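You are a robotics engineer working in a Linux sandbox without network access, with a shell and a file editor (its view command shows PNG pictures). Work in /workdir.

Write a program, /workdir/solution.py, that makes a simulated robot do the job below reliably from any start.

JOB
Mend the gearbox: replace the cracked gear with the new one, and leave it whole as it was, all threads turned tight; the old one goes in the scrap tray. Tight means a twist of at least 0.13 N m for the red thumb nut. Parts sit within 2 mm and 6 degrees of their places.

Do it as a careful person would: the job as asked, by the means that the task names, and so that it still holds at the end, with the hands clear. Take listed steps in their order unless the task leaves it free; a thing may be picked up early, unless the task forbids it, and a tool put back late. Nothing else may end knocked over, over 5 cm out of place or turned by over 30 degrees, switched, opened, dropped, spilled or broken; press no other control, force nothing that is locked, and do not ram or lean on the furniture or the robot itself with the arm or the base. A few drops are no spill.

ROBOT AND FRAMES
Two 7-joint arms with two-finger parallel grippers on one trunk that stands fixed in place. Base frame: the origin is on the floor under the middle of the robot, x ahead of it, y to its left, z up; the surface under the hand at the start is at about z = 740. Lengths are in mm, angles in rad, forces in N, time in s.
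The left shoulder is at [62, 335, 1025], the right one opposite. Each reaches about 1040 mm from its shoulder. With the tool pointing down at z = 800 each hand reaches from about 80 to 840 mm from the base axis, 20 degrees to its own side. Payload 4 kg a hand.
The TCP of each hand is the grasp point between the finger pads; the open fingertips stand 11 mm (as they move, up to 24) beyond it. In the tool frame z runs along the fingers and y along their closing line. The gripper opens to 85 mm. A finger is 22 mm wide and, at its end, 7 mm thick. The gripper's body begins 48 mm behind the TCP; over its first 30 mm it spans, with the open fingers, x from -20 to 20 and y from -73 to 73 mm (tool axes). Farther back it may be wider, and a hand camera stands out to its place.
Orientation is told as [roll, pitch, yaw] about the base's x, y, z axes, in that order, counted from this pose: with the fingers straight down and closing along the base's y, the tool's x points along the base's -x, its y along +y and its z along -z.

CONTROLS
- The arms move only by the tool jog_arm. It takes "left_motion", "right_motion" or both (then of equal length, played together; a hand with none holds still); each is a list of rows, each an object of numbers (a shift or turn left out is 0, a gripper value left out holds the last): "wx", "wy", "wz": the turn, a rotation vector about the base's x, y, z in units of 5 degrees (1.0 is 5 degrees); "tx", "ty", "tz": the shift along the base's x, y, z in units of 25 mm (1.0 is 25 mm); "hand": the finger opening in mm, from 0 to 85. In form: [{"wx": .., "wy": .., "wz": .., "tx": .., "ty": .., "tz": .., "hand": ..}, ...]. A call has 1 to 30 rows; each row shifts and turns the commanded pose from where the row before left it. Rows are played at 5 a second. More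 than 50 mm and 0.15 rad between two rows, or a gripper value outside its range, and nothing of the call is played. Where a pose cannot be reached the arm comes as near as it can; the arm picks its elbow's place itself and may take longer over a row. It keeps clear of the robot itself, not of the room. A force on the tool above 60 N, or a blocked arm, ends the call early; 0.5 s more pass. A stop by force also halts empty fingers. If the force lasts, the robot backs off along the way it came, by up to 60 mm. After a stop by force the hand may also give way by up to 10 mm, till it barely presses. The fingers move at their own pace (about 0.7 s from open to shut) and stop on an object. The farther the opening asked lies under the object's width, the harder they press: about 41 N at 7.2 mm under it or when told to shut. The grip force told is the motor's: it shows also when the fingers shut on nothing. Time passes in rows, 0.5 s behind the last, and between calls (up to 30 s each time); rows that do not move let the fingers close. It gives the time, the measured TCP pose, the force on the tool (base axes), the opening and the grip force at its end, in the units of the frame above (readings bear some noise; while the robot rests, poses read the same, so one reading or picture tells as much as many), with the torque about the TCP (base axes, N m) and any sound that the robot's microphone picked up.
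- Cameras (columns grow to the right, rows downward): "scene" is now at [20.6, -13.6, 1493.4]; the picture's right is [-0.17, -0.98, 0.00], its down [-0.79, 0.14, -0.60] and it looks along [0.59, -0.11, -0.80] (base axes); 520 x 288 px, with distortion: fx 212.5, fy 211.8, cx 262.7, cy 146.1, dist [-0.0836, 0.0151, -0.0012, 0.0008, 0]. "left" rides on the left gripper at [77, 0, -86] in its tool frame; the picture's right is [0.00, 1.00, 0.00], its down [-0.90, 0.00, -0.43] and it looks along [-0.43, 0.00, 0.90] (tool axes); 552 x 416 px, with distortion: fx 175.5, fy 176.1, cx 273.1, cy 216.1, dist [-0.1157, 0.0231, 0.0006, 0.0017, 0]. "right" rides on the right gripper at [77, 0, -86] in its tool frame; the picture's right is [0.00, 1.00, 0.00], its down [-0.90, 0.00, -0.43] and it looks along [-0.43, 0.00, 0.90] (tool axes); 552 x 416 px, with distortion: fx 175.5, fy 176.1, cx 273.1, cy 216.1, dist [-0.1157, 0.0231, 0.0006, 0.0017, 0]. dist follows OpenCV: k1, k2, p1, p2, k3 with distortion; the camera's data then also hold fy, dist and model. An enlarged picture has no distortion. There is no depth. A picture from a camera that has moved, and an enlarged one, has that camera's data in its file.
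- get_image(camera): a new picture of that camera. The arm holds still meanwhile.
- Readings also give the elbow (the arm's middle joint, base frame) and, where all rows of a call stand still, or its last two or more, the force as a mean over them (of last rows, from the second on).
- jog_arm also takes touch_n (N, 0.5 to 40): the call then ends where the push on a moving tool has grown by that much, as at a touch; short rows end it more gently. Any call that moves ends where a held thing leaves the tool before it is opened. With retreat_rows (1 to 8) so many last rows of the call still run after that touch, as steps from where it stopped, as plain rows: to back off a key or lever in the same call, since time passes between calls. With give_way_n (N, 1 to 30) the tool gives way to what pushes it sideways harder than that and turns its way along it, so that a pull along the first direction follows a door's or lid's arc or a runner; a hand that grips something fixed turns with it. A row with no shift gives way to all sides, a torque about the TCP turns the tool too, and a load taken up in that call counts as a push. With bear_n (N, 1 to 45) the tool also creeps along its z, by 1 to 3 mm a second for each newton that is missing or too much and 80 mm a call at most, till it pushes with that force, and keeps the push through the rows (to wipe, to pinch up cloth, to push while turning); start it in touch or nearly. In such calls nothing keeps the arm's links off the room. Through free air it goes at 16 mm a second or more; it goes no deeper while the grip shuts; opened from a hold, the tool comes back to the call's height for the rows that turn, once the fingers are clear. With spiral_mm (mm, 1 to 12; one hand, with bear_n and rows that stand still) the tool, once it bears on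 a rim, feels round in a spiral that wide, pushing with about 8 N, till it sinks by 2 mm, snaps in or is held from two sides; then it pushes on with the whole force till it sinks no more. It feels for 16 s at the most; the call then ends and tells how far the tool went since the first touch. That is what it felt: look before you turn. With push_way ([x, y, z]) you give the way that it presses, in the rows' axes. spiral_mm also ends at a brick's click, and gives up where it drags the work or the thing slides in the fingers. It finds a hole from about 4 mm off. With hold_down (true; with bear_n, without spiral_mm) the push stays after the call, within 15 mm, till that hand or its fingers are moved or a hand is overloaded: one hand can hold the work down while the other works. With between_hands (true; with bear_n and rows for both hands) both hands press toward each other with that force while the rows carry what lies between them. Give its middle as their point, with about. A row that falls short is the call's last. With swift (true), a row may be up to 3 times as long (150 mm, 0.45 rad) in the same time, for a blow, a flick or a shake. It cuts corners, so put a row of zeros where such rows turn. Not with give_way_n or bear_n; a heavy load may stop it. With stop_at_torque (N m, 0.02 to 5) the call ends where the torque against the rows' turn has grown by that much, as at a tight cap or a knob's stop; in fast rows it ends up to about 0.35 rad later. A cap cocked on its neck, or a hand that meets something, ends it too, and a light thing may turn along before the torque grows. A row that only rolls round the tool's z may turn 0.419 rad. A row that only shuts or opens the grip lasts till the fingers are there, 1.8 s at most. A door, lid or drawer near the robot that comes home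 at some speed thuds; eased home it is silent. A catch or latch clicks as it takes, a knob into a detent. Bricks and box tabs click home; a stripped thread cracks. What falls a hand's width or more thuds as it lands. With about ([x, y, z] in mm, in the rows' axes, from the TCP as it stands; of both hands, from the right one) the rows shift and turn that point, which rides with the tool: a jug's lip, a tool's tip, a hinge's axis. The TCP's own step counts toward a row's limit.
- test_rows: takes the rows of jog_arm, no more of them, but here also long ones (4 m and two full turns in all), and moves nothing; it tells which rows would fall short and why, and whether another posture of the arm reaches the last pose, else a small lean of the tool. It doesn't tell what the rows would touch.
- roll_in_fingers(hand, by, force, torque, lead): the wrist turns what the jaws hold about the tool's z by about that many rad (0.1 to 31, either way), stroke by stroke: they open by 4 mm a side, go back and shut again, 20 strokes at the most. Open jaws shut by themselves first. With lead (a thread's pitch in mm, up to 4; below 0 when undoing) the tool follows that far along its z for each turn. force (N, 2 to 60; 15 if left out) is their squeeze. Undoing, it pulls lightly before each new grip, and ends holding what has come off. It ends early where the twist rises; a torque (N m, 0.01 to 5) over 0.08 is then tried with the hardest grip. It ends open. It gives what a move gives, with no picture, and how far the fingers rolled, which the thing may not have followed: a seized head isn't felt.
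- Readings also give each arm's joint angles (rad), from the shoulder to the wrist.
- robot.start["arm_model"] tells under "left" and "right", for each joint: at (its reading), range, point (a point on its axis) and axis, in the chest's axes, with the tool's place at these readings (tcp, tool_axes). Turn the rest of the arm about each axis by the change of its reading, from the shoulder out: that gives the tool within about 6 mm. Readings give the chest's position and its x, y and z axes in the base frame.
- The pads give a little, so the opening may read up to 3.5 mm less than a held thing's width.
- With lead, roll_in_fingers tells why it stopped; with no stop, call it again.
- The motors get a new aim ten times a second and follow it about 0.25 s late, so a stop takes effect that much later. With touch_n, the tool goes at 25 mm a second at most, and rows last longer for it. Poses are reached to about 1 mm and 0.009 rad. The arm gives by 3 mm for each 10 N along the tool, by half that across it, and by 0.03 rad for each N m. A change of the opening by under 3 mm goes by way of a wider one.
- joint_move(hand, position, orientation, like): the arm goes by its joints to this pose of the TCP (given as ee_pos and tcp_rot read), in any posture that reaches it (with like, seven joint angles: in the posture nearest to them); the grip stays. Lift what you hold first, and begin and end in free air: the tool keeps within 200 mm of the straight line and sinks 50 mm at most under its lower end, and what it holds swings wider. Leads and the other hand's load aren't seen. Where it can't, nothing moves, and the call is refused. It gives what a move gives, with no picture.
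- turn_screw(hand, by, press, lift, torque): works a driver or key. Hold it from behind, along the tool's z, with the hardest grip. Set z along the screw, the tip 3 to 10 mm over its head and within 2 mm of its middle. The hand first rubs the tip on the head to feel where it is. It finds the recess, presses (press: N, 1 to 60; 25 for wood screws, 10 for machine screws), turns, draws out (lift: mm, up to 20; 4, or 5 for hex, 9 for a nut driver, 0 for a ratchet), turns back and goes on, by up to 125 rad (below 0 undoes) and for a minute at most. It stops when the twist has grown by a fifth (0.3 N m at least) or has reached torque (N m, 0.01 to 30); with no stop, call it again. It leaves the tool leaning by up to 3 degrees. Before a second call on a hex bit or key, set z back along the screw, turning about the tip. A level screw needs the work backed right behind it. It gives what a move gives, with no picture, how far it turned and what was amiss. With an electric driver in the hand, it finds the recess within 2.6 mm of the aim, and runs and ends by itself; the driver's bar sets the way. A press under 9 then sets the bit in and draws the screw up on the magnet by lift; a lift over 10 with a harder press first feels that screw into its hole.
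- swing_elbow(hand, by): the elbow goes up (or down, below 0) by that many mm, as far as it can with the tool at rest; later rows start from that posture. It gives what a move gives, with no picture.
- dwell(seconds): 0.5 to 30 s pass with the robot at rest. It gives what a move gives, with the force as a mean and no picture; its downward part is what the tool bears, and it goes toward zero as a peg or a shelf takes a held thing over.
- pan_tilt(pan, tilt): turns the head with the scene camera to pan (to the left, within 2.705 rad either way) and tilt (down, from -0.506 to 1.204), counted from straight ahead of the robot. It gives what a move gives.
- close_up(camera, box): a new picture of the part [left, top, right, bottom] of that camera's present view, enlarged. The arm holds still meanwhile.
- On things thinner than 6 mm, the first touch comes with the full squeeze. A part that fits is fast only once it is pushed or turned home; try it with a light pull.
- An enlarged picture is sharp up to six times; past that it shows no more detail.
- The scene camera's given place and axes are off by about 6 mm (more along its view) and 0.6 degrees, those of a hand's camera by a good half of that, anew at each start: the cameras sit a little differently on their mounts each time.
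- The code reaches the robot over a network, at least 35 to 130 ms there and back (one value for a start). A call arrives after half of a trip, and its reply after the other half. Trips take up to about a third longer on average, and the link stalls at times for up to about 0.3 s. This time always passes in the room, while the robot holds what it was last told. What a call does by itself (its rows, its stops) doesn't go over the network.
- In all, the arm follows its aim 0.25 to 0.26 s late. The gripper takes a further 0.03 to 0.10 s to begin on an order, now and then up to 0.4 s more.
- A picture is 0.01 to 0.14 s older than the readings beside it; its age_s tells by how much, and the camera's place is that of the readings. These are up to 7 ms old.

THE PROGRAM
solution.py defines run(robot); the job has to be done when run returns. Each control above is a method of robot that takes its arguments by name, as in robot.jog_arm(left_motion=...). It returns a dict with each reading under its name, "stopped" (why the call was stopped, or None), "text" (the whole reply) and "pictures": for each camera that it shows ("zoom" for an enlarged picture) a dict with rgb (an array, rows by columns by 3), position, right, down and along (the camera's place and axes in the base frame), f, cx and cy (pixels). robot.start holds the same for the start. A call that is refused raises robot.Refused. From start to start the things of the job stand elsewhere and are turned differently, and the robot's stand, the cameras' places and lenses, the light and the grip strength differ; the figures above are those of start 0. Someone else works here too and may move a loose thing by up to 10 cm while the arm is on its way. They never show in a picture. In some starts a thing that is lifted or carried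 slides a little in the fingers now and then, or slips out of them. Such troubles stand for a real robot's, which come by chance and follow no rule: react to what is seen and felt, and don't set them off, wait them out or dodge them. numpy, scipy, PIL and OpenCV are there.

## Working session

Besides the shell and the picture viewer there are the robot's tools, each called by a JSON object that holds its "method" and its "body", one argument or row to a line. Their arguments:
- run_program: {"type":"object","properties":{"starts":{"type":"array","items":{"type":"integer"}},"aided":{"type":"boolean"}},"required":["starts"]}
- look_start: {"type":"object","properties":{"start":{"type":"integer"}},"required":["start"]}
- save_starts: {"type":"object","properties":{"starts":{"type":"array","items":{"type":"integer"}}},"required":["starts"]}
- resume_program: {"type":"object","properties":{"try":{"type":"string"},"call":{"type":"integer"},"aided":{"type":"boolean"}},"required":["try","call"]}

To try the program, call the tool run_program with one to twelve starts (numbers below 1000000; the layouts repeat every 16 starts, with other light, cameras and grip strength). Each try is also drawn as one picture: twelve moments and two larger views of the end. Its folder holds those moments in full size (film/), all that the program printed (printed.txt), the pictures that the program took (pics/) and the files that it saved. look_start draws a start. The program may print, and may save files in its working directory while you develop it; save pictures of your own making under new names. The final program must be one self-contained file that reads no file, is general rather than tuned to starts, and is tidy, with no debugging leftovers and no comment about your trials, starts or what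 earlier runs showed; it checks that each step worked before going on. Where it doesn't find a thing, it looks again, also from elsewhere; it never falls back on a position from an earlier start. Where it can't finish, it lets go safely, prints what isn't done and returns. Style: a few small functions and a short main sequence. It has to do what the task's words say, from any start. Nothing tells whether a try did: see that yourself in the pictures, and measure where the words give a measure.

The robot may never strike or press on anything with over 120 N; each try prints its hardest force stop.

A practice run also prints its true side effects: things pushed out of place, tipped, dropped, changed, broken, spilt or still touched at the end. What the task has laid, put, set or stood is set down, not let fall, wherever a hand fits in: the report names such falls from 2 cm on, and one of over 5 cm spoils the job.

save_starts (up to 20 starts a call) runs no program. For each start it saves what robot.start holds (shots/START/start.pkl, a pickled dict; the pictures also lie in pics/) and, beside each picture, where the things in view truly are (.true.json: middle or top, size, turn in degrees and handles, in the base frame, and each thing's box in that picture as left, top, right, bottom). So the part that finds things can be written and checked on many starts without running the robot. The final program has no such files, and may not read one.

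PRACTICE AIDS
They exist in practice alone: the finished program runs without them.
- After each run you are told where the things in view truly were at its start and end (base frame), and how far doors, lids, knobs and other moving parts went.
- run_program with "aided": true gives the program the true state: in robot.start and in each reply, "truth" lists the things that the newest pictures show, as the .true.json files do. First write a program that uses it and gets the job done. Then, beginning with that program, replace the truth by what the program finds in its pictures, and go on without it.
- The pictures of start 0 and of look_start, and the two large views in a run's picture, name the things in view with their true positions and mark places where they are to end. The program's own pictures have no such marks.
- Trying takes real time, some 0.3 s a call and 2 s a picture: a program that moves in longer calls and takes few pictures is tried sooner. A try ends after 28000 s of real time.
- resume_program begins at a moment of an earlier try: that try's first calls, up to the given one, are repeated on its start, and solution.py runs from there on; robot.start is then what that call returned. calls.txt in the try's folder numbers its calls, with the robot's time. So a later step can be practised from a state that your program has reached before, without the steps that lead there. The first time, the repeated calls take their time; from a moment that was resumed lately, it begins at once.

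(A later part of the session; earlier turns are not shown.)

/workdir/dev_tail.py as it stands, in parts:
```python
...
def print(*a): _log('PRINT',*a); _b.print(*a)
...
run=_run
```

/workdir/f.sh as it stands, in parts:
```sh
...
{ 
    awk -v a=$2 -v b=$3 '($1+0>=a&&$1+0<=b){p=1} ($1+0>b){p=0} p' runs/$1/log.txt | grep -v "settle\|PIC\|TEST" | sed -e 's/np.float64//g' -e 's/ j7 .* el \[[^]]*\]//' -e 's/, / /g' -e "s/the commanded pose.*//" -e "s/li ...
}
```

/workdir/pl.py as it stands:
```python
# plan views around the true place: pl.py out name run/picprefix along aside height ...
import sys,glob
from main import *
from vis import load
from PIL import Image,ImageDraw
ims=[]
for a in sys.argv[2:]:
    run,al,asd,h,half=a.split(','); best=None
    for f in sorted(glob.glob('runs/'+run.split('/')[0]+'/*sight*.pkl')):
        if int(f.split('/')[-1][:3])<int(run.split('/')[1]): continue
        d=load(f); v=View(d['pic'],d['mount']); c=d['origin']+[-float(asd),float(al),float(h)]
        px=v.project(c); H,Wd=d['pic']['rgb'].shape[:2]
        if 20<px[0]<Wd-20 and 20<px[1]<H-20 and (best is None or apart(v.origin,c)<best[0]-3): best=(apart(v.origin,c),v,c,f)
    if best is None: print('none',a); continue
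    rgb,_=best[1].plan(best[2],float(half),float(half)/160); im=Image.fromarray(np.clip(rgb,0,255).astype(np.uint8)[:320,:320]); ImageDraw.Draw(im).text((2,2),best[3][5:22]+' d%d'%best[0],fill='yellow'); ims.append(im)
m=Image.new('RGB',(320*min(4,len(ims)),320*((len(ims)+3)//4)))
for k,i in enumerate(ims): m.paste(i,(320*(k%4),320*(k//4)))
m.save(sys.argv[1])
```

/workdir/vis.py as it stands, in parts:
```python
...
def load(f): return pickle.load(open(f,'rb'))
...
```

{"method": "run_program", "body": {
  "starts": [2,3,5,6,8,9,10,12,13,15,20,27],
  "aided": true
}}

```text
start 2: the program ran to its end; ended at 775 s after 493 calls; force stops 0; side effects: none; picture: runs/026_start2/film.png
truly, at the start (base frame, mm): white gear middle [484.0, -26.0, 799.0], turned -90.0 degrees; new gear middle [363.0, -300.0, 749.0], turned 60.0 degrees; green gear middle [484.0, -103.0, 808.0], turned -90.0 degrees; bridge bar middle [484.0, -60.0, 826.0], turned -90.0 degrees; red thumb nut middle [484.0, 42.0, 836.0], turned -90.0 degrees; red thumb nut middle [484.0, -162.0, 836.0], turned -90.0 degrees; cracked gear middle [484.0, -64.0, 794.0], turned -90.0 degrees; scrap tray top [509.0, -295.0, 744.0], turned -94.0 degrees; scrap tray middle [509.0, -295.0, 754.0], turned -94.0 degrees; gearbox leaflet middle [638.0, 68.0, 873.0], turned -89.0 degrees; motor pinion middle [484.0, 12.0, 781.0], turned to 0.0 degrees (shut 0.0, open 360.0)
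truly, at the end (base frame, mm): white gear middle [484.0, -26.0, 799.0], turned -90.0 degrees; new gear middle [363.0, -300.0, 749.0], turned 60.0 degrees; green gear middle [484.0, -103.0, 808.0], turned -90.0 degrees; brass sleeve middle [474.0, -62.0, 749.0], turned -91.0 degrees; bridge bar middle [394.0, -44.0, 744.0], turned -90.0 degrees; red thumb nut middle [352.0, 105.0, 746.0], turned -77.0 degrees; red thumb nut middle [345.0, -135.0, 746.0], turned -77.0 degrees; cracked gear middle [484.0, -64.0, 794.0], turned -90.0 degrees; scrap tray top [509.0, -295.0, 744.0], turned -94.0 degrees; motor pinion middle [484.0, 12.0, 781.0], turned to 0.0 degrees (shut 0.0, open 360.0); black lead middle [342.0, 412.0, 743.0]; black plug middle [450.0, 457.0, 745.0], turned -90.0 degrees; black plug middle [450.0, 367.0, 745.0], turned -90.0 degrees; gearbox leaflet middle [715.0, 48.0, 873.0], turned -78.0 degrees; scrap tray middle [509.0, -295.0, 754.0], turned -94.0 degrees; blue plug middle [450.0, 527.0, 745.0], turned -90.0 degrees
truly, parts that move: motor pinion turns from 0 (shut) to 360 (open) degrees: 0 at the start, 0 to 0 on the way, 0 at the end

start 3: the program ran to its end; ended at 1520 s after 874 calls; force stops 0; side effects: none; picture: runs/026_start3/film.png
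truly, at the start (base frame, mm): white gear middle [484.0, -26.0, 799.0], turned -90.0 degrees; new gear middle [408.0, -56.0, 749.0], turned -11.0 degrees; green gear middle [484.0, -103.0, 808.0], turned -90.0 degrees; bridge bar middle [484.0, -60.0, 826.0], turned -90.0 degrees; red thumb nut middle [484.0, 42.0, 836.0], turned -90.0 degrees; red thumb nut middle [484.0, -162.0, 836.0], turned -90.0 degrees; cracked gear middle [484.0, -64.0, 794.0], turned -90.0 degrees; scrap tray top [323.0, -337.0, 744.0], turned -56.0 degrees; motor pinion middle [484.0, 12.0, 781.0], turned to 0.0 degrees (shut 0.0, open 360.0); scrap tray middle [323.0, -337.0, 754.0], turned -56.0 degrees; gearbox leaflet middle [765.0, -173.0, 873.0], turned -87.0 degrees
truly, at the end (base frame, mm): 
truly, parts that move: motor pinion turns from 0 (shut) to 360 (open) degrees: 0 at the start, 0 to 8.2 on the way, 8.2 at the end

start 5: the program ran to its end; ended at 949 s after 556 calls; force stops 0; side effects: none; picture: runs/026_start5/film.png
truly, at the start (base frame, mm): white gear middle [584.0, -26.0, 799.0], turned -90.0 degrees; new gear middle [460.0, -314.0, 749.0], turned 75.0 degrees; green gear middle [584.0, -102.0, 808.0], turned -90.0 degrees; bridge bar middle [584.0, -60.0, 826.0], turned -90.0 degrees; red thumb nut middle [584.0, 42.0, 836.0], turned -90.0 degrees; red thumb nut middle [584.0, -162.0, 836.0], turned -90.0 degrees; cracked gear middle [584.0, -64.0, 794.0], turned -90.0 degrees; scrap tray top [584.0, -267.0, 744.0], turned -165.0 degrees; scrap tray middle [584.0, -267.0, 754.0], turned -165.0 degrees; motor pinion middle [584.0, 12.0, 781.0], turned to 0.0 degrees (shut 0.0, open 360.0)
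truly, at the end (base frame, mm): white gear middle [584.0, -26.0, 799.0], turned -90.0 degrees; new gear middle [460.0, -314.0, 749.0], turned 75.0 degrees; green gear middle [697.0, -1.0, 756.0], turned -72.0 degrees; brass sleeve middle [464.0, -62.0, 746.0], turned 122.0 degrees; bridge bar middle [414.0, -14.0, 744.0], turned -90.0 degrees; red thumb nut middle [464.0, 120.0, 746.0], turned -84.0 degrees; red thumb nut middle [442.0, -165.0, 746.0], turned -86.0 degrees; cracked gear middle [584.0, -64.0, 794.0], turned -89.0 degrees; scrap tray top [584.0, -267.0, 744.0], turned -165.0 degrees; motor pinion middle [584.0, 12.0, 781.0], turned to 0.0 degrees (shut 0.0, open 360.0); black lead middle [441.0, 412.0, 743.0]; scrap tray middle [584.0, -267.0, 754.0], turned -165.0 degrees; blue lead middle [442.0, 572.0, 743.0]; black plug middle [550.0, 457.0, 745.0], turned -90.0 degrees; black plug middle [550.0, 367.0, 745.0], turned -90.0 degrees; blue plug middle [550.0, 527.0, 745.0], turned -90.0 degrees
truly, parts that move: motor pinion turns from 0 (shut) to 360 (open) degrees: 0 at the start, 0 to 0 on the way, 0 at the end

start 6: the program ran to its end; ended at 984 s after 627 calls; force stops 0; side effects: none; picture: runs/026_start6/film.png
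truly, at the start (base frame, mm): white gear middle [534.0, -26.0, 799.0], turned -90.0 degrees; new gear middle [506.0, -279.0, 749.0], turned 77.0 degrees; green gear middle [534.0, -102.0, 808.0], turned -90.0 degrees; bridge bar middle [534.0, -60.0, 826.0], turned -90.0 degrees; red thumb nut middle [534.0, 42.0, 836.0], turned -90.0 degrees; red thumb nut middle [534.0, -162.0, 836.0], turned -90.0 degrees; cracked gear middle [534.0, -64.0, 794.0], turned -90.0 degrees; scrap tray top [385.0, -234.0, 744.0], turned -7.0 degrees; scrap tray middle [385.0, -234.0, 754.0], turned -7.0 degrees; motor pinion middle [534.0, 12.0, 781.0], turned to 0.0 degrees (shut 0.0, open 360.0); black plug middle [500.0, 367.0, 745.0], turned -90.0 degrees
truly, at the end (base frame, mm): white gear middle [534.0, -26.0, 799.0], turned -90.0 degrees; new gear middle [506.0, -279.0, 749.0], turned 77.0 degrees; green gear middle [445.0, -99.0, 762.0], turned -45.0 degrees; bridge bar middle [446.0, -29.0, 744.0], turned -90.0 degrees; red thumb nut middle [405.0, 106.0, 746.0], turned -99.0 degrees; red thumb nut middle [395.0, -135.0, 746.0], turned -88.0 degrees; cracked gear middle [534.0, -64.0, 794.0], turned -91.0 degrees; scrap tray top [385.0, -234.0, 744.0], turned -7.0 degrees; motor pinion middle [534.0, 12.0, 781.0], turned to 0.0 degrees (shut 0.0, open 360.0); scrap tray middle [385.0, -234.0, 754.0], turned -7.0 degrees; black lead middle [391.0, 412.0, 743.0]; black plug middle [500.0, 457.0, 745.0], turned -90.0 degrees; black plug middle [500.0, 367.0, 745.0], turned -90.0 degrees; blue lead middle [392.0, 572.0, 743.0]; blue plug middle [500.0, 527.0, 745.0], turned -90.0 degrees; motor stand middle [649.0, 447.0, 806.0], turned -90.0 degrees
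truly, parts that move: motor pinion turns from 0 (shut) to 360 (open) degrees: 0 at the start, 0 to 0 on the way, 0 at the end

start 8: the program ran to its end; ended at 952 s after 545 calls; force stops 0; side effects: none; picture: runs/026_start8/film.png
truly, at the start (base frame, mm): white gear middle [434.0, -76.0, 799.0], turned -90.0 degrees; new gear middle [370.0, -380.0, 749.0], turned -151.0 degrees; green gear middle [434.0, -153.0, 808.0], turned -90.0 degrees; bridge bar middle [434.0, -110.0, 826.0], turned -90.0 degrees; red thumb nut middle [434.0, -8.0, 836.0], turned -90.0 degrees; red thumb nut middle [434.0, -212.0, 836.0], turned -90.0 degrees; cracked gear middle [434.0, -114.0, 794.0], turned -90.0 degrees; scrap tray top [291.0, -192.0, 744.0], turned -117.0 degrees; motor pinion middle [434.0, -38.0, 781.0], turned to 0.0 degrees (shut 0.0, open 360.0); gearbox leaflet middle [725.0, -153.0, 873.0], turned -95.0 degrees; scrap tray middle [291.0, -192.0, 754.0], turned -117.0 degrees; motor stand middle [549.0, 397.0, 806.0], turned -90.0 degrees; black plug middle [400.0, 317.0, 745.0], turned -90.0 degrees
truly, at the end (base frame, mm): white gear middle [434.0, -76.0, 799.0], turned -90.0 degrees; new gear middle [253.0, -73.0, 749.0], turned -154.0 degrees; green gear middle [274.0, 117.0, 753.0], turned -88.0 degrees; bridge bar middle [345.0, 9.0, 744.0], turned -89.0 degrees; red thumb nut middle [294.0, -6.0, 746.0], turned -93.0 degrees; red thumb nut middle [292.0, -75.0, 746.0], turned -86.0 degrees; cracked gear middle [293.0, -192.0, 753.0], turned -98.0 degrees; scrap tray top [291.0, -192.0, 744.0], turned -117.0 degrees; motor pinion middle [434.0, -38.0, 781.0], turned to 0.0 degrees (shut 0.0, open 360.0);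 scrap tray middle [291.0, -192.0, 754.0], turned -117.0 degrees; black plug middle [400.0, 407.0, 745.0], turned -90.0 degrees; motor stand middle [549.0, 397.0, 806.0], turned -90.0 degrees; blue plug middle [400.0, 477.0, 745.0], turned -90.0 degrees; gearbox leaflet middle [725.0, -153.0, 873.0], turned -95.0 degrees; black plug middle [400.0, 317.0, 745.0], turned -90.0 degrees; black lead middle [292.0, 362.0, 743.0]
truly, parts that move: motor pinion turns from 0 (shut) to 360 (open) degrees: 0 at the start, 0 to 0 on the way, 0 at the end

start 9: the program ran to its end; ended at 976 s after 582 calls; force stops 0; side effects: drive last on the floor; picture: runs/026_start9/film.png
truly, at the start (base frame, mm): white gear middle [484.0, -26.0, 799.0], turned -90.0 degrees; new gear middle [313.0, -275.0, 749.0], turned 164.0 degrees; green gear middle [484.0, -103.0, 808.0], turned -90.0 degrees; bridge bar middle [484.0, -60.0, 826.0], turned -90.0 degrees; red thumb nut middle [484.0, 42.0, 836.0], turned -90.0 degrees; red thumb nut middle [484.0, -162.0, 836.0], turned -90.0 degrees; cracked gear middle [484.0, -64.0, 794.0], turned -90.0 degrees; scrap tray top [483.0, -282.0, 744.0], turned -85.0 degrees; scrap tray middle [483.0, -282.0, 754.0], turned -85.0 degrees; motor pinion middle [484.0, 12.0, 781.0], turned to 0.0 degrees (shut 0.0, open 360.0); gearbox leaflet middle [707.0, -141.0, 873.0], turned -80.0 degrees
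truly, at the end (base frame, mm): white gear middle [484.0, -26.0, 799.0], turned -90.0 degrees; new gear middle [313.0, -275.0, 749.0], turned 164.0 degrees; green gear middle [288.0, -13.0, 13.0], turned 175.0 degrees; bridge bar middle [393.0, -46.0, 744.0], turned -90.0 degrees; red thumb nut middle [270.0, 53.0, 749.0], turned -128.0 degrees; red thumb nut middle [318.0, -143.0, 746.0], turned -60.0 degrees; cracked gear middle [484.0, -65.0, 794.0], turned -89.0 degrees; scrap tray top [483.0, -282.0, 744.0], turned -85.0 degrees; motor pinion middle [484.0, 12.0, 781.0], turned to 0.0 degrees (shut 0.0, open 360.0); gearbox leaflet middle [707.0, -141.0, 873.0], turned -80.0 degrees; black lead middle [342.0, 412.0, 743.0]; scrap tray middle [483.0, -282.0, 754.0], turned -85.0 degrees; black plug middle [450.0, 457.0, 745.0], turned -90.0 degrees; black plug middle [450.0, 367.0, 745.0], turned -90.0 degrees; blue plug middle [450.0, 527.0, 745.0], turned -90.0 degrees; motor stand middle [599.0, 447.0, 806.0], turned -90.0 degrees
truly, parts that move: motor pinion turns from 0 (shut) to 360 (open) degrees: 0 at the start, 0 to 0 on the way, 0 at the end

start 10: the program ran to its end; ended at 713 s after 442 calls; force stops 0; side effects: drive nut0 on the floor; picture: runs/026_start10/film.png
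truly, at the start (base frame, mm): white gear middle [534.0, -76.0, 799.0], turned -90.0 degrees; new gear middle [508.0, -370.0, 749.0], turned -103.0 degrees; green gear middle [534.0, -152.0, 808.0], turned -90.0 degrees; bridge bar middle [534.0, -110.0, 826.0], turned -90.0 degrees; red thumb nut middle [534.0, -8.0, 836.0], turned -90.0 degrees; red thumb nut middle [534.0, -212.0, 836.0], turned -90.0 degrees; cracked gear middle [534.0, -114.0, 794.0], turned -90.0 degrees; scrap tray top [354.0, -212.0, 744.0], turned -91.0 degrees; motor pinion middle [534.0, -38.0, 781.0], turned to 0.0 degrees (shut 0.0, open 360.0); scrap tray middle [354.0, -212.0, 754.0], turned -91.0 degrees
truly, at the end (base frame, mm): white gear middle [534.0, -76.0, 799.0], turned -90.0 degrees; new gear middle [508.0, -370.0, 749.0], turned -103.0 degrees; green gear middle [534.0, -152.0, 808.0], turned -90.0 degrees; bridge bar middle [534.0, -110.0, 826.0], turned -90.0 degrees; red thumb nut middle [212.0, 93.0, 6.0], turned -11.0 degrees; red thumb nut middle [443.0, -336.0, 746.0], turned -99.0 degrees; cracked gear middle [534.0, -114.0, 794.0], turned -90.0 degrees; scrap tray top [354.0, -212.0, 744.0], turned -91.0 degrees; motor pinion middle [534.0, -38.0, 781.0], turned to 0.0 degrees (shut 0.0, open 360.0); scrap tray middle [354.0, -212.0, 754.0], turned -91.0 degrees; black lead middle [391.0, 362.0, 743.0]; blue lead middle [392.0, 522.0, 743.0]; black plug middle [500.0, 407.0, 745.0], turned -90.0 degrees; blue plug middle [500.0, 477.0, 745.0], turned -90.0 degrees; black plug middle [500.0, 317.0, 745.0], turned -90.0 degrees; gearbox leaflet middle [783.0, -90.0, 873.0], turned -111.0 degrees
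truly, parts that move: motor pinion turns from 0 (shut) to 360 (open) degrees: 0 at the start, 0 to 0 on the way, 0 at the end

start 12: the program ran to its end; ended at 1186 s after 685 calls; force stops 0; side effects: scrap tray was pushed out of place; picture: runs/026_start12/film.png
truly, at the start (base frame, mm): white gear middle [584.0, -26.0, 799.0], turned -90.0 degrees; new gear middle [491.0, -319.0, 749.0], turned -99.0 degrees; green gear middle [584.0, -102.0, 808.0], turned -90.0 degrees; bridge bar middle [584.0, -60.0, 826.0], turned -90.0 degrees; red thumb nut middle [584.0, 42.0, 836.0], turned -90.0 degrees; red thumb nut middle [584.0, -162.0, 836.0], turned -90.0 degrees; cracked gear middle [584.0, -64.0, 794.0], turned -90.0 degrees; scrap tray top [442.0, -113.0, 744.0], turned 30.0 degrees; motor pinion middle [584.0, 12.0, 781.0], turned to 0.0 degrees (shut 0.0, open 360.0); black plug middle [550.0, 367.0, 745.0], turned -90.0 degrees; black lead middle [441.0, 412.0, 743.0]; scrap tray middle [442.0, -113.0, 754.0], turned 30.0 degrees; gearbox leaflet middle [819.0, -17.0, 873.0], turned -99.0 degrees; black plug middle [550.0, 457.0, 745.0], turned -90.0 degrees; motor stand middle [699.0, 447.0, 806.0], turned -90.0 degrees
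truly, at the end (base frame, mm): white gear middle [584.0, -26.0, 799.0], turned -90.0 degrees; new gear middle [436.0, -163.0, 749.0], turned 137.0 degrees; green gear middle [424.0, 182.0, 753.0], turned -88.0 degrees; brass sleeve middle [423.0, 1.0, 746.0], turned 177.0 degrees; bridge bar middle [494.0, 90.0, 744.0], turned -89.0 degrees; red thumb nut middle [363.0, 57.0, 746.0], turned -61.0 degrees; red thumb nut middle [481.0, -296.0, 746.0], turned 29.0 degrees; cracked gear middle [360.0, -240.0, 753.0], turned -79.0 degrees; scrap tray top [359.0, -241.0, 744.0], turned 44.0 degrees; motor pinion middle [584.0, 12.0, 781.0], turned to 0.0 degrees (shut 0.0, open 360.0); scrap tray middle [359.0, -241.0, 754.0], turned 44.0 degrees; black lead middle [441.0, 412.0, 743.0]; black plug middle [550.0, 457.0, 745.0], turned -90.0 degrees; blue lead middle [442.0, 572.0, 743.0]; black plug middle [550.0, 367.0, 745.0], turned -90.0 degrees; blue plug middle [550.0, 527.0, 745.0], turned -90.0 degrees
truly, parts that move: motor pinion turns from 0 (shut) to 360 (open) degrees: 0 at the start, 0 to 0 on the way, 0 at the end

start 13: the program ran to its end; ended at 1032 s after 564 calls; force stops 0; side effects: none; picture: runs/026_start13/film.png
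truly, at the start (base frame, mm): white gear middle [484.0, -26.0, 799.0], turned -90.0 degrees; new gear middle [324.0, -199.0, 749.0], turned 99.0 degrees; green gear middle [484.0, -102.0, 808.0], turned -90.0 degrees; bridge bar middle [484.0, -60.0, 826.0], turned -90.0 degrees; red thumb nut middle [484.0, 42.0, 836.0], turned -90.0 degrees; red thumb nut middle [484.0, -162.0, 836.0], turned -90.0 degrees; cracked gear middle [484.0, -64.0, 794.0], turned -90.0 degrees; scrap tray top [509.0, -295.0, 744.0], turned -94.0 degrees; scrap tray middle [509.0, -295.0, 754.0], turned -94.0 degrees; motor pinion middle [484.0, 12.0, 781.0], turned to 0.0 degrees (shut 0.0, open 360.0); gearbox leaflet middle [745.0, -84.0, 873.0], turned -74.0 degrees; black plug middle [450.0, 367.0, 745.0], turned -90.0 degrees
truly, at the end (base frame, mm): white gear middle [484.0, -26.0, 799.0], turned -90.0 degrees; new gear middle [319.0, -269.0, 749.0], turned -81.0 degrees; green gear middle [354.0, 135.0, 753.0], turned -91.0 degrees; bridge bar middle [395.0, -45.0, 744.0], turned -90.0 degrees; red thumb nut middle [345.0, 45.0, 746.0], turned -92.0 degrees; red thumb nut middle [302.0, -123.0, 746.0], turned -94.0 degrees; cracked gear middle [510.0, -295.0, 753.0], turned -83.0 degrees; scrap tray top [509.0, -295.0, 744.0], turned -94.0 degrees; motor pinion middle [484.0, 12.0, 781.0], turned to 0.0 degrees (shut 0.0, open 360.0); black lead middle [341.0, 412.0, 743.0]; black plug middle [450.0, 457.0, 745.0], turned -90.0 degrees; black plug middle [450.0, 367.0, 745.0], turned -90.0 degrees; gearbox leaflet middle [745.0, -84.0, 873.0], turned -74.0 degrees; scrap tray middle [509.0, -295.0, 754.0], turned -94.0 degrees; blue plug middle [450.0, 527.0, 745.0],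 turned -90.0 degrees; motor stand middle [599.0, 447.0, 806.0], turned -90.0 degrees
truly, parts that move: motor pinion turns from 0 (shut) to 360 (open) degrees: 0 at the start, 0 to 0 on the way, 0 at the end

start 15: the program ran to its end; ended at 1040 s after 590 calls; force stops 0; side effects: none; picture: runs/026_start15/film.png
truly, at the start (base frame, mm): white gear middle [484.0, -26.0, 799.0], turned -90.0 degrees; new gear middle [323.0, -130.0, 749.0], turned 141.0 degrees; green gear middle [484.0, -103.0, 808.0], turned -90.0 degrees; bridge bar middle [484.0, -60.0, 826.0], turned -90.0 degrees; red thumb nut middle [484.0, 42.0, 836.0], turned -90.0 degrees; red thumb nut middle [484.0, -162.0, 836.0], turned -90.0 degrees; cracked gear middle [484.0, -64.0, 794.0], turned -90.0 degrees; scrap tray top [509.0, -295.0, 744.0], turned -94.0 degrees; motor pinion middle [484.0, 12.0, 781.0], turned to 0.0 degrees (shut 0.0, open 360.0); scrap tray middle [509.0, -295.0, 754.0], turned -94.0 degrees; gearbox leaflet middle [694.0, 21.0, 873.0], turned -106.0 degrees; black plug middle [450.0, 367.0, 745.0], turned -90.0 degrees
truly, at the end (base frame, mm): white gear middle [484.0, -26.0, 799.0], turned -90.0 degrees; new gear middle [430.0, -95.0, 749.0], turned 37.0 degrees; green gear middle [394.0, -239.0, 753.0], turned -90.0 degrees; brass sleeve middle [343.0, 0.0, 749.0], turned -90.0 degrees; bridge bar middle [394.0, -44.0, 744.0], turned -90.0 degrees; red thumb nut middle [356.0, 107.0, 746.0], turned -102.0 degrees; red thumb nut middle [345.0, -59.0, 746.0], turned -99.0 degrees; cracked gear middle [509.0, -294.0, 753.0], turned -94.0 degrees; scrap tray top [509.0, -295.0, 744.0], turned -94.0 degrees; motor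 pinion middle [484.0, 12.0, 781.0], turned to 0.0 degrees (shut 0.0, open 360.0); gearbox leaflet middle [694.0, 21.0, 873.0], turned -106.0 degrees; black lead middle [342.0, 412.0, 743.0]; black plug middle [450.0, 457.0, 745.0], turned -90.0 degrees; black plug middle [450.0, 367.0, 745.0], turned -90.0 degrees; scrap tray middle [509.0, -295.0, 754.0], turned -94.0 degrees; blue plug middle [450.0, 527.0, 745.0], turned -90.0 degrees
truly, parts that move: motor pinion turns from 0 (shut) to 360 (open) degrees: 0 at the start, 0 to 0 on the way, 0 at the end

start 20: the program ran to its end; ended at 1015 s after 576 calls; force stops 0; side effects: none; picture: runs/026_start20/film.png
truly, at the start (base frame, mm): white gear middle [484.0, -76.0, 799.0], turned -90.0 degrees; new gear middle [286.0, -353.0, 749.0], turned -80.0 degrees; green gear middle [484.0, -152.0, 808.0], turned -90.0 degrees; bridge bar middle [484.0, -110.0, 826.0], turned -90.0 degrees; red thumb nut middle [484.0, -8.0, 836.0], turned -90.0 degrees; red thumb nut middle [484.0, -212.0, 836.0], turned -90.0 degrees; cracked gear middle [484.0, -114.0, 794.0], turned -90.0 degrees; scrap tray top [359.0, -188.0, 744.0], turned -53.0 degrees; motor pinion middle [484.0, -38.0, 781.0], turned to 0.0 degrees (shut 0.0, open 360.0); scrap tray middle [359.0, -188.0, 754.0], turned -53.0 degrees; gearbox leaflet middle [665.0, -182.0, 873.0], turned -88.0 degrees; black plug middle [450.0, 317.0, 745.0], turned -90.0 degrees; black lead middle [341.0, 362.0, 743.0]
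truly, at the end (base frame, mm): white gear middle [484.0, -76.0, 799.0], turned -89.0 degrees; new gear middle [484.0, -114.0, 794.0], turned -119.0 degrees; green gear middle [424.0, -146.0, 766.0], turned -46.0 degrees; bridge bar middle [395.0, 40.0, 744.0], turned -90.0 degrees; red thumb nut middle [345.0, -5.0, 746.0], turned -88.0 degrees; red thumb nut middle [344.0, -66.0, 746.0], turned -79.0 degrees; cracked gear middle [359.0, -189.0, 753.0], turned -89.0 degrees; scrap tray top [358.0, -188.0, 744.0], turned -52.0 degrees; motor pinion middle [484.0, -38.0, 781.0], turned to 0.0 degrees (shut 0.0, open 360.0); scrap tray middle [358.0, -188.0, 754.0], turned -52.0 degrees; gearbox leaflet middle [665.0, -182.0, 873.0], turned -88.0 degrees; black plug middle [450.0, 407.0, 745.0], turned -90.0 degrees; black lead middle [341.0, 362.0, 743.0]; blue plug middle [450.0, 477.0, 745.0], turned -90.0 degrees; blue lead middle [342.0, 522.0, 743.0]; black plug middle [450.0, 317.0, 745.0], turned -90.0 degrees
truly, parts that move: motor pinion turns from 0 (shut) to 360 (open) degrees: 0 at the start, 0 to 0 on the way, 0 at the end

start 27: the program ran to its end; ended at 1213 s after 735 calls; force stops 0; side effects: none; picture: runs/026_start27/film.png
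truly, at the start (base frame, mm): white gear middle [434.0, -26.0, 799.0], turned -90.0 degrees; new gear middle [273.0, -76.0, 749.0], turned -135.0 degrees; green gear middle [434.0, -103.0, 808.0], turned -90.0 degrees; bridge bar middle [434.0, -60.0, 826.0], turned -90.0 degrees; red thumb nut middle [434.0, 42.0, 836.0], turned -90.0 degrees; red thumb nut middle [434.0, -162.0, 836.0], turned -90.0 degrees; cracked gear middle [434.0, -64.0, 794.0], turned -90.0 degrees; scrap tray top [383.0, -305.0, 744.0], turned 44.0 degrees; scrap tray middle [383.0, -305.0, 754.0], turned 44.0 degrees; gearbox leaflet middle [634.0, 22.0, 873.0], turned -91.0 degrees; motor pinion middle [434.0, 12.0, 781.0], turned to 0.0 degrees (shut 0.0, open 360.0)
truly, at the end (base frame, mm): white gear middle [434.0, -26.0, 799.0], turned -95.0 degrees; new gear middle [434.0, -65.0, 794.0], turned -145.0 degrees; green gear middle [354.0, -37.0, 762.0], turned -129.0 degrees; bridge bar middle [343.0, -43.0, 744.0], turned -91.0 degrees; red thumb nut middle [293.0, 90.0, 746.0], turned -81.0 degrees; red thumb nut middle [294.0, 0.0, 746.0], turned -78.0 degrees; cracked gear middle [382.0, -306.0, 753.0], turned 101.0 degrees; scrap tray top [382.0, -307.0, 744.0], turned 44.0 degrees; motor pinion middle [434.0, 12.0, 781.0], turned to 7.1 degrees (shut 0.0, open 360.0); gearbox leaflet middle [634.0, 22.0, 873.0], turned -91.0 degrees; black plug middle [400.0, 457.0, 745.0], turned -90.0 degrees; black plug middle [400.0, 367.0, 745.0], turned -90.0 degrees; motor stand middle [549.0, 447.0, 806.0], turned -90.0 degrees; black lead middle [292.0, 412.0, 743.0]; blue plug middle [400.0, 527.0, 745.0], turned -90.0 degrees; scrap tray middle [382.0, -307.0, 754.0], turned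 44.0 degrees
truly, parts that move: motor pinion turns from 0 (shut) to 360 (open) degrees: 0 at the start, 0 to 7.1 on the way, 7.1 at the end
```

```bash
cd /workdir; cat > inj2.py <<'E'
import subprocess,sys,os
o=subprocess.run(['python3','inj.py']+sys.argv[1:],capture_output=True,text=True,env=dict(os.environ,W='100000')).stdout
for blk in o.split('== ')[1:]:
    L=blk.strip().split('\n'); s=L[-1].strip(); print(L[0],len(L)-1,'drops;',s[:330],'...' if len(s)>330 else '',s[330:][-70:])
E
python3 inj2.py 026
```

```text
026_start10 2 drops; THUMB @fol #189 take_off z71 slip miss TRUE[[203,322,-735],[-226,91,5]]p017 peek- unseen miss peek- unseen miss peek- unseen miss peek- unseen miss STOP  
026_start12 7 drops; NEW @fol #558 put_on z148 slip miss TRUE[[-104,166,8]]p050 seen c(-104,166,6 y1.57 l0.0) miss seen c(-104,159,8 y1.65 l0.0) miss seen c(-104,158,9 y1.48 l0.0) miss seen c(-104,159,8 y1.56 l0.0) miss seen c(-103,158,9 y1.64 l0.0) miss seen c(-103,159,9 y1.47 l0.0) miss seen c(-103,159,7 y1.5 l0.0) miss seen c(-104,149,9 y1.5 l0.0 ... ) miss STOP
026_start13 7 drops; NEW @fol #434 put_on z147 slip miss TRUE[[-206,155,9]]p036 seen c(-208,156,0 y1.57 l0.0) miss seen c(-209,156,0 y1.57 l0.0) miss seen c(-209,157,0 y1.57 l0.0) miss seen c(-209,157,0 y1.57 l0.0) miss seen c(-209,163,0 y1.59 l0.0) miss seen c(-209,162,5 y1.5 l0.0) miss seen c(-210,166,0 y1.57 l0.0) miss seen c(-210,166,0 y1.49 l0. ... 0) miss STOP
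026_start15 7 drops; NEW @fol #456 put_on z148 slip miss TRUE[[-24,74,15]]p039 seen c(-24,71,15 y0.84 l0.0) miss seen c(-35,57,0 y0.2 l0.0) miss seen c(-36,56,0 y0.2 l0.0) miss seen c(-37,56,0 y0.2 l0.0) miss seen c(-26,57,0 y0.2 l0.0) miss seen c(-41,56,0 y0.2 l0.0) miss seen c(-35,56,0 y0.2 l0.0) miss seen c(-35,56,0 y0.18 l0.0) miss STOP  
026_start2 4 drops; SLEEVE @fol #248 take_off z66 slip miss TRUE[[-2,10,9]]p037 peek- unseen miss peek- unseen miss peek- unseen miss peek- unseen miss STOP  
026_start20 8 drops; GREEN @fol #450 put_on z147 slip miss TRUE[[-36,61,26]]p032 seen c(-36,61,11 y0.59 l0.0) miss seen c(-36,62,15 y0.59 l0.0) miss seen c(-36,61,15 y0.59 l0.0) miss seen c(-36,61,13 y0.59 l0.0) miss seen c(-36,61,14 y0.7 l0.0 CR0.3) miss seen c(-37,61,15 y0.59 l0.0) miss seen c(-36,61,13 y0.59 l0.0) miss seen c(-36,61,13 y0.59 l0.0 ... ) miss STOP
026_start27 8 drops; GREEN @fol #516 put_on z149 slip miss TRUE[[-14,65,17]]p036 seen c(-19,63,6 y0.79 l0.0) fresh c(0,160,0 y0.79 l0.0) slip seen c(-7,71,0 y0.89 l0.0) fresh c(0,160,0 y0.89 l0.0) slip peek- unseen miss peek- unseen miss peek- unseen miss STOP  
026_start3 11 drops; THUMB @fol #639 put_on z142 slip miss TRUE[[167,130,6],[-48,32,45]]p051 seenT c(-48,33,35 y-0.04 l-0.48 CR0.2) fresh c(-75,140,0 y1.5 l1.09) inway c(45,140,0 y2.1 l1.09) inway c(-180,90,0 y2.1 l1.09) inway seenT c(-6,63,0 y0.54 l-0.42) fresh c(-120,100,0 y1.8 l1.15) inway c(-15,120,0 y2.1 l1.15) inway c(-60,100,0 y1.8 l1.15) see ... l0.0) seen c(211,98,0 y1.57 l0.0) nocatch c(210,100,0 y2.96 l0.0) STOP
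026_start5 5 drops; GREEN @fol #355 take_off z145 slip miss TRUE[[59,-113,16]]p027 peek- unseen miss peek- unseen miss peek- unseen miss peek- unseen miss STOP  
026_start6 5 drops; GREEN @fol #385 take_off z101 slip miss TRUE[[-38,88,22]]p023 seen c(-36,83,0 y1.55 l0.0) miss peek- unseen miss peek- unseen miss peek- unseen miss peek- unseen STOP  
026_start8 7 drops; NEW @fol #407 put_on z145 slip miss TRUE[[43,160,15]]p032 seen c(43,162,11 y1.57 l0.0) miss seen c(44,162,0 y0.39 l-0.12) miss seen c(45,163,0 y0.39 l-0.12) miss seen c(50,163,0 y2.69 l0.0) miss seen c(45,166,0 y2.74 l0.0) miss seen c(32,170,0 y1.18 l0.0) miss seen c(35,176,0 y1.18 l0.0) miss seen c(37,181,0 y1.57 l0.0) miss STO ... P
026_start9 5 drops; GREEN @fol #323 take_off z146 slip miss TRUE[[-45,157,16]]p023 seen c(-50,160,9 y1.57 l0.0) c(195,130,0 y1.58 l0.0) slip seen c(-39,138,13 y1.67 l0.0) miss seen c(-51,174,0 y1.57 l0.0) miss seen c(-47,200,13 y1.57 l0.0) miss seen c(-47,231,13 y1.54 l0.0) miss peek- unseen miss peek- unseen STOP  
```

```bash
cd /workdir && cat > gs.py <<'E'
# outcome of every injected drop: part, height, true tilt, recovered?
import sys,glob,re,numpy as np,collections
from vis import load
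R=collections.defaultdict(list)
for run in sorted(sum([glob.glob('runs/'+a+'*') for a in sys.argv[1:]],[])):
    L=open(run+'/log.txt').read().split('INJECT ')[1:]
    for k,b in enumerate(L):
        name=b[:b.index('[')].strip(); lines=b.split('\n'); z=eval(re.search(r'\[.*?\]',lines[1])[0])[2]-740
        ok='Stopped' not in b; t=None
        for l in lines:
            if ' PIC ' in l:
                d=load(run+'/'+l.split()[2]); T=d['truth'] or []; T=T if isinstance(T,list) else T['things']
                c=[x for x in T if name.split()[-1 if name in('thumb nut','sleeve','bar') else 0] in x['name'] and 'centre' in x and 'lead' not in x['name']]
                if c:
                    t=max(c,key=lambda x:x['tilt']); break
        R[name].append((round(z),t['tilt'] if t else None,ok,run[5:]))
for n,v in R.items():
    print(n,sum(x[2] for x in v),'/',len(v),' '.join('z%d:t%s%s'%(x[0],x[1],'' if x[2] else '!') for x in sorted(v,key=lambda x:x[0])))
E
python3 gs.py 022 023 026; python3 pl.py m1.png 026_start12/050,-104,166,8,50 026_start13/036,-206,155,9,50 026_start15/039,-24,74,15,50 026_start8/032,43,160,15,50 026_start20/032,-36,61,26,50 026_start27/036,-14,65,17,50 026_start6/023,-38,88,22,50 026_start9/023,-45,157,16,50
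```

```text
thumb nut 48 / 55 z38:t0 z38:t0 z38:t0 z38:t0 z39:t0 z40:t0 z40:t0 z41:t0 z44:t180 z44:t0 z47:t0 z51:t0 z54:t0 z56:t0 z65:t180 z68:t180 z68:t0! z68:t0 z68:t0 z68:t0 z68:t180 z68:t0 z68:t0 z68:t0 z69:t180 z69:t180 z69:t46! z69:t180 z69:t0 z69:t0 z70:t180 z70:t0! z70:t46 z70:t0 z70:t0 z70:t0 z70:t0 z71:t0 z72:t180! z72:t0! z98:t0 z118:t90! z133:t180 z135:t180 z140:tNone z140:tNone z140:tNone z141:tNone z141:tNone z141:t90 z141:tNone z141:tNone z141:tNone z142:tNone z143:t90!
bar 22 / 26 z38:t0 z38:t0 z50:t0 z55:t0 z66:t0 z67:t180 z67:t180 z68:t0 z68:t0 z68:t0 z69:t0 z70:t0 z70:t180 z85:t169 z90:t0 z93:t0! z120:t0! z122:t0 z125:t0 z139:t180 z139:tNone z139:t0 z140:t168! z140:t171 z140:tNone z141:t0!
sleeve 21 / 23 z39:tNone z48:t90 z67:t180! z68:t0 z69:t0 z69:t90 z69:t0 z69:t0 z70:t0 z70:t0 z70:t90 z70:t180 z70:t90 z70:t0 z90:t180 z94:t0 z107:t90 z108:t0 z126:t80! z130:tNone z140:t180 z142:t90 z143:t0
green gear 17 / 23 z46:t0 z48:t0 z56:t0 z76:t0 z76:t0 z76:t0 z77:t9 z77:t0 z77:t14 z79:tNone z102:t115! z115:t9 z122:t0 z145:t133! z146:t132! z148:t0 z148:t0 z148:t0 z148:t171! z149:t133! z149:t21 z149:t0 z150:t135!
cracked gear 12 / 12 z63:tNone z75:t0 z75:t0 z76:t0 z77:t0 z77:t0 z78:t28 z109:t35 z110:t15 z134:t0 z148:t0 z149:t0
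new gear 7 / 12 z77:t0 z96:t0 z107:t0 z146:t149! z147:t180! z148:t0! z148:t0 z148:t180! z148:t144! z148:t0 z149:t11 z149:tNone
```

View /workdir/m1.png

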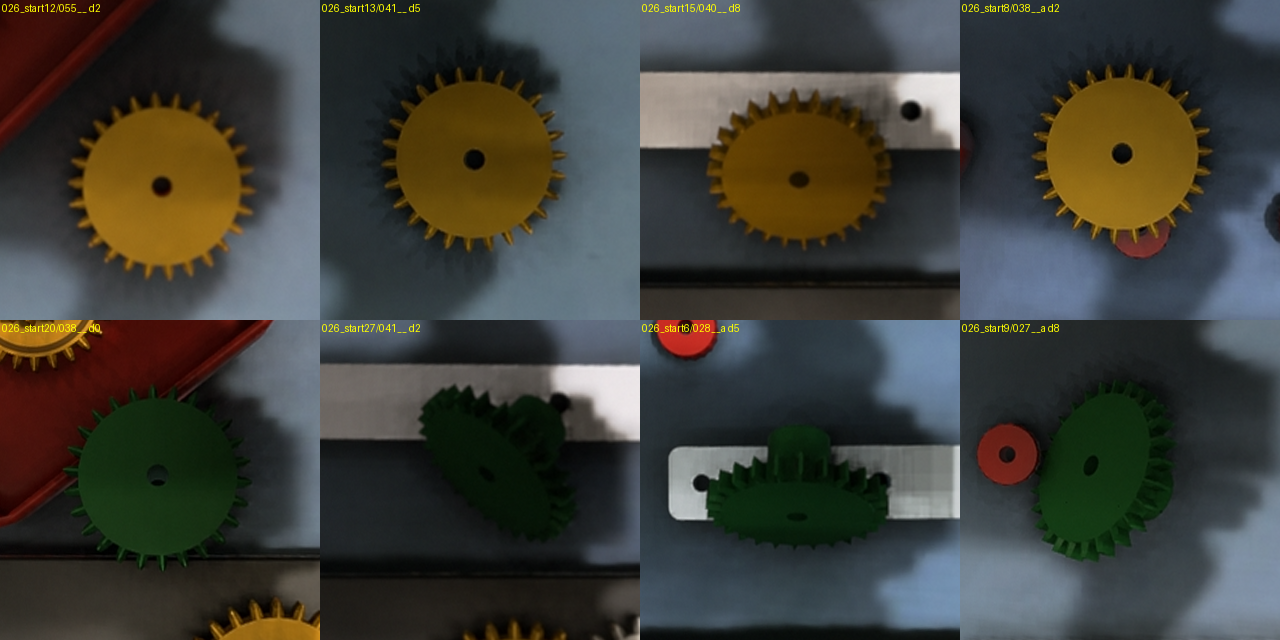

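```bash
cd /workdir && for r in runs/01[2-9]* runs/02[0145]*; do [ -f $r/log.txt ] && grep -q INJECT $r/log.txt && continue; [ -f $r/log.txt ] && grep -v "settle\|PIC\|TEST\|  #" $r/log.txt | grep -B2 "slipped" | grep -v "PRINT\|^--" | sed -e 's/ j7 .* el \[[^]]*\]//' -e 's/, / /g' -e 's/ Mz [^ ]*//' -e 's/\] \[[-0-9. ]*\] F \[[^]]*\]/]/' -e "s|^|${r:5} |" | cut -c1-190; done
```

```text
016_start34 179 take_off:sleeve>park>set_down>go 375.6 [384.5 -61.1 890.7] w 11.0 40.1 
016_start34 180 take_off:sleeve>park>set_down>lower>go 381.0 [385.0 -57.4 780.4] w 11.0 8.6 
016_start35 150 take_off:thumb>park>set_down>go 323.9 [383.4 40.0 887.3] w 18.1 46.3 
016_start35 151 take_off:thumb>park>set_down>lower>go 328.4 [384.8 39.2 800.0] w 0.0 35.9 ['stopped in row 20 (right hand): the held thing left the tool; the commanded pose is now the measur
016_start39 177 take_off:sleeve>grasp>grip 361.0 [483.8 -64.4 831.3] w 12.1 44.7 
016_start39 178 take_off:sleeve>grasp>rise>go 363.1 [483.2 -65.1 890.4] w 0.1 36.6 ['stopped in row 5 (right hand): the held thing left the tool; the commanded pose is now the measured one']
016_start43 266 put_on:sleeve>grasp>rise>go 533.8 [331.9 -50.7 890.5] w 12.0 49.6 
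016_start43 267 put_on:sleeve>go 535.1 [434.7 -63.4 890.1] w 0.0 40.2 
017_start39 carry 7
017_start39   held 542.1 w 11.1 10.2 [([0.4 0.3 -17.3] -69.0 1)]
017_start39 MISHAP 7 the sleeve slipped out of the fingers [ 354.  -310.4  890. ]
017_start43   held 401.0 w 11.8 49.7 [([-0.2 -0.3 -17.5] -91.0 1)]
017_start43   carried 405.9 w 11.8 50.0 [([-0.5 -0.7 -17.1] -91.0 0)]
017_start43 MISHAP 0 the sleeve slipped out of the fingers [332.6 201.5 809. ]
017_start43   held 585.1 w 11.4 11.9 [([-0.4 -2.1 -17.1] -113.0 0)]
017_start43   carried 590.1 w 11.4 12.0 [([0.2 -2.3 -17.3] -113.0 0)]
017_start43 MISHAP 7 the sleeve slipped out of the fingers [334.8 -39.3 783.2]
017_start43   held 713.6 w 11.1 49.7 [([0.1 -1.7 -17.8] -112.0 0)]
017_start43   carried 718.3 w 11.1 49.9 [([-0.4 -1.5 -18.0] -112.0 0)]
017_start43 MISHAP 12 the sleeve slipped out of the fingers [333.9 200.1 862.3]
021_start46 93 take_off:thumb>park>set_down>go 188.0 [295.1 -43.8 891.1] w 18.0 50.3 
021_start46 94 take_off:thumb>park>set_down>lower>go 193.4 [294.1 -43.8 777.0] w 3.1 2.0 
021_start46 240 scrap:cracked>locate>g>close_in>sight>go 493.1 [337.3 -78.0 888.7] w 27.9 50.1 
021_start46 243 scrap:cracked>set_down>go 495.4 [337.6 -155.0 890.6] w 0.0 33.1 ['stopped in row 3 (right hand): the held thing left the tool; the commanded pose is now the measured one']
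021_start47 267 put_on:green>take>grasp>grip 559.7 [394.3 165.9 774.6] w 20.0 49.7 
021_start47 268 put_on:green>take>grasp>rise>go 562.6 [393.5 165.0 889.7] w 0.0 40.5 ['stopped in row 9 (right hand): the held thing left the tool; the commanded pose is now the measured one
021_start47 320 put_on:bar>take>grasp>grip 654.3 [394.9 -196.1 765.7] w 24.0 50.2 
021_start47 321 put_on:bar>take>grasp>rise>go 656.3 [395.1 -195.3 840.5] w 0.2 40.1 ['stopped in row 7 (right hand): the held thing left the tool; the commanded pose is now the measured one'
024_start4 219 _flip>put_on:thumb>screw_on>start_thread>carry>rise>go 457.3 [345.3 -6.4 809.7] w 18.0 46.2 
024_start4 220 _flip>put_on:thumb>screw_on>start_thread>carry>follow 459.4 [351.0 -12.7 809.8] w 0.0 35.9 ['stopped in row 8 (right hand): the held thing left the tool; the commanded pose is
024_start4 451 _flip>free_hand>park>set_down>carry>go 993.1 [334.1 -18.5 892.1] w 19.2 45.9 
024_start4 452 _flip>free_hand>park>set_down>lower>go 998.3 [333.1 -21.1 783.6] w 0.0 34.8 ['stopped in row 24 (right hand): the held thing left the tool; the commanded pose is now the measu
024_start7 396 _flip>free_hand>park>set_down>carry>rise>go 884.9 [351.5 98.1 851.3] w 0.0 33.4 ['stopped in row 8 (right hand): the held thing left the tool; the commanded pose is now the me
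025_start51 172 take_off:bar>grasp>grip 368.4 [483.8 -60.8 847.0] w 24.3 36.7 
025_start51 174 take_off:bar>park>set_down>carry>rise>go 370.2 [482.8 -60.0 880.6] w 0.1 26.7 
```

```bash
cd /workdir && W=1500 python3 inj.py 026_start3 | tail -1; grep -B3 "in the way" runs/026_start3/log.txt | grep -v "^--\|PRINT\|carry" | sed -e 's/ j7 .* el \[[^]]*\]//' -e 's/, / /g' -e 's/ Mz [^ ]*//' | cut -c1-170; echo; python3 - <<'E'
from vis import load
import glob
last=None
for f in sorted(glob.glob('runs/026_start12/0*.pkl')):
    d=load(f); T=d['truth'] or []; T=T if isinstance(T,list) else T['things']
    for t in T:
        if t['name']=='scrap tray' and 'centre' in t and (last is None or abs(t['centre'][0]-last[0])+abs(t['centre'][1]-last[1])>3): last=t['centre']; print(f[17:60],last,d['r']['t'])
E
W=400 python3 inj.py 026_start12 | head -7
```

```text
   THUMB @fol #639 put_on z142 slip miss TRUE[[167,130,6],[-48,32,45]]p051 seenT c(-48,33,35 y-0.04 l-0.48 CR0.2) fresh c(-75,140,0 y1.5 l1.09) inway c(45,140,0 y2.1 l1.09) inway c(-180,90,0 y2.1 l1.09) inway seenT c(-6,63,0 y0.54 l-0.42) fresh c(-120,100,0 y1.8 l1.15) inway c(-15,120,0 y2.1 l1.15) inway c(-60,100,0 y1.8 l1.15) seen c(-60,99,0 y1.67 l0.0) nocatch c(210,100,0 y2.96 l0.0) seen c(209,99,0 y1.57 l0.0) nocatch c(210,100,0 y2.95 l0.0) seen c(211,100,0 y1.57 l0.0) nocatch c(210,100,0 y2.95 l0.0) seen c(211,98,0 y1.57 l0.0) nocatch c(210,100,0 y2.96 l0.0) seen c(210,98,0 y1.57 l0.0) nocatch c(210,100,0 y2.95 l0.0) seen c(211,98,0 y1.57 l0.0) nocatch c(210,100,0 y2.96 l0.0) STOP
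666 _att>free_hand>park>set_down>lower>go 1165.1 [440.8 -107.3 892.7] [-0.03 -0.469 1.103] F [-0.4 -0.2 -0.8] w 19.5 42.7 ['the right upper arm leant on something up to 3
  # choose ('thumb nut' [45.0 140.0 0.0] [2.1 1.09] 'crowd' np.float64(0.0))
669 _att>free_hand>park>set_down>lower>go 1169.9 [439.4 -101.2 898.9] [-0.07 -0.462 1.226] F [-0.1 0.0 -0.8] w 19.5 42.4 ['the right upper arm leant on something up to 61
  # choose ('thumb nut' [-180.0 90.0 0.0] [2.1 1.09] 'crowd' np.float64(0.0))
672 _att>free_hand>park>set_down>lower>go 1174.9 [439.4 -99.6 904.3] [-0.103 -0.445 1.339] F [-0.4 0.1 0.1] w 19.5 42.9 ['the right upper arm leant on something up to 26 
695 _att>free_hand>park>set_down>lower>go 1216.9 [407.1 -54.4 903.6] [-0.07 -0.409 1.571] F [0.7 2.0 0.3] w 17.8 43.3 ['the right upper arm leant on something up to 69 N'
  # choose ('thumb nut' [-15.0 120.0 0.0] [2.1 1.15] 'crowd' np.float64(0.0))
698 _att>free_hand>park>set_down>lower>go 1221.4 [404.8 -49.8 913.4] [-0.112 -0.393 1.677] F [-0.5 -0.2 -0.3] w 17.8 43.0 ['the right upper arm leant on something up to 5

001__att-g-find_gearbox-survey.pkl [442.0, -113.0, 754.0] 22.4
021__att-take_off_bar-grasp-locate-g-close_ [435.0, -115.0, 754.0] 495.1
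023__att-take_off_bar-grasp-locate-g-close_ [422.0, -119.0, 754.0] 518.6
040__att-scrap_cracked-locate-g-close_in-si [361.0, -240.0, 754.0] 889.4
== 026_start12
   THUMB @fol #89 take_off z69 slip miss TRUE[[101,0,95],[-132,54,5]]p015 seen c(-132,54,0 y1.37 l0.0) c(-180,130,0 y1.37 l0.0) c(150,130,0 y2.95 l0.0)
   THUMB @fol #175 take_off z70 slip miss TRUE[[127,67,5],[-181,129,5]]p017 seen c(128,67,0 y1.77 l0.0) c(150,130,0 y1.78 l0.0)
   BAR @fol #220 take_off z68 slip miss TRUE[[53,73,3]]p019 seen RAKE seen RAKE seen c(56,146,0 y2.09 l0.0) c(150,190,0 y1.57 l0.0) inway c(150,90,0 y1.57 l0.0) seen c(151,89,0 y1.57 l0.0) c(150,90,0 y1.57 l0.0)
   SLEEVE @fol #310 take_off z68 slip miss TRUE[[39,122,5]]p026 seenT c(39,122,0 y1.4 l-0.06 CR2.0) miss seenT c(39,117,0 y1.34 l-0.18 CR4.2) miss seenT c(40,120,0 y1.33 l-0.18 CR3.9) c(60,160,0 y1.5 l-0.18)
   GREEN @fol #384 take_off z75 slip miss TRUE[[-200,90,12]]p030 seen c(-200,91,0 y1.5 l0.0) miss seen c(-182,68,0 y1.64 l0.0) c(240,160,0 y1.64 l0.0)
   CRACKED @fol #448 scrap z77 slip TRUE[[-53,130,24]]p036 miss seen c(-50,127,15 y0.58 l0.0) fresh c(-315,160,0 y0.57 l0.0) inway c(-225,180,0 y0.57 l0.0) inway c(150,200,0 y0.57 l0.0) inway seen c(147,204,0 y1.57 l0.0) fresh c(-30,140,0 y1.57 l0.0) seen c(-27,140,0 y1.65 l0.0) c(-180,224,4 y1.65 l0.0) seen
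```

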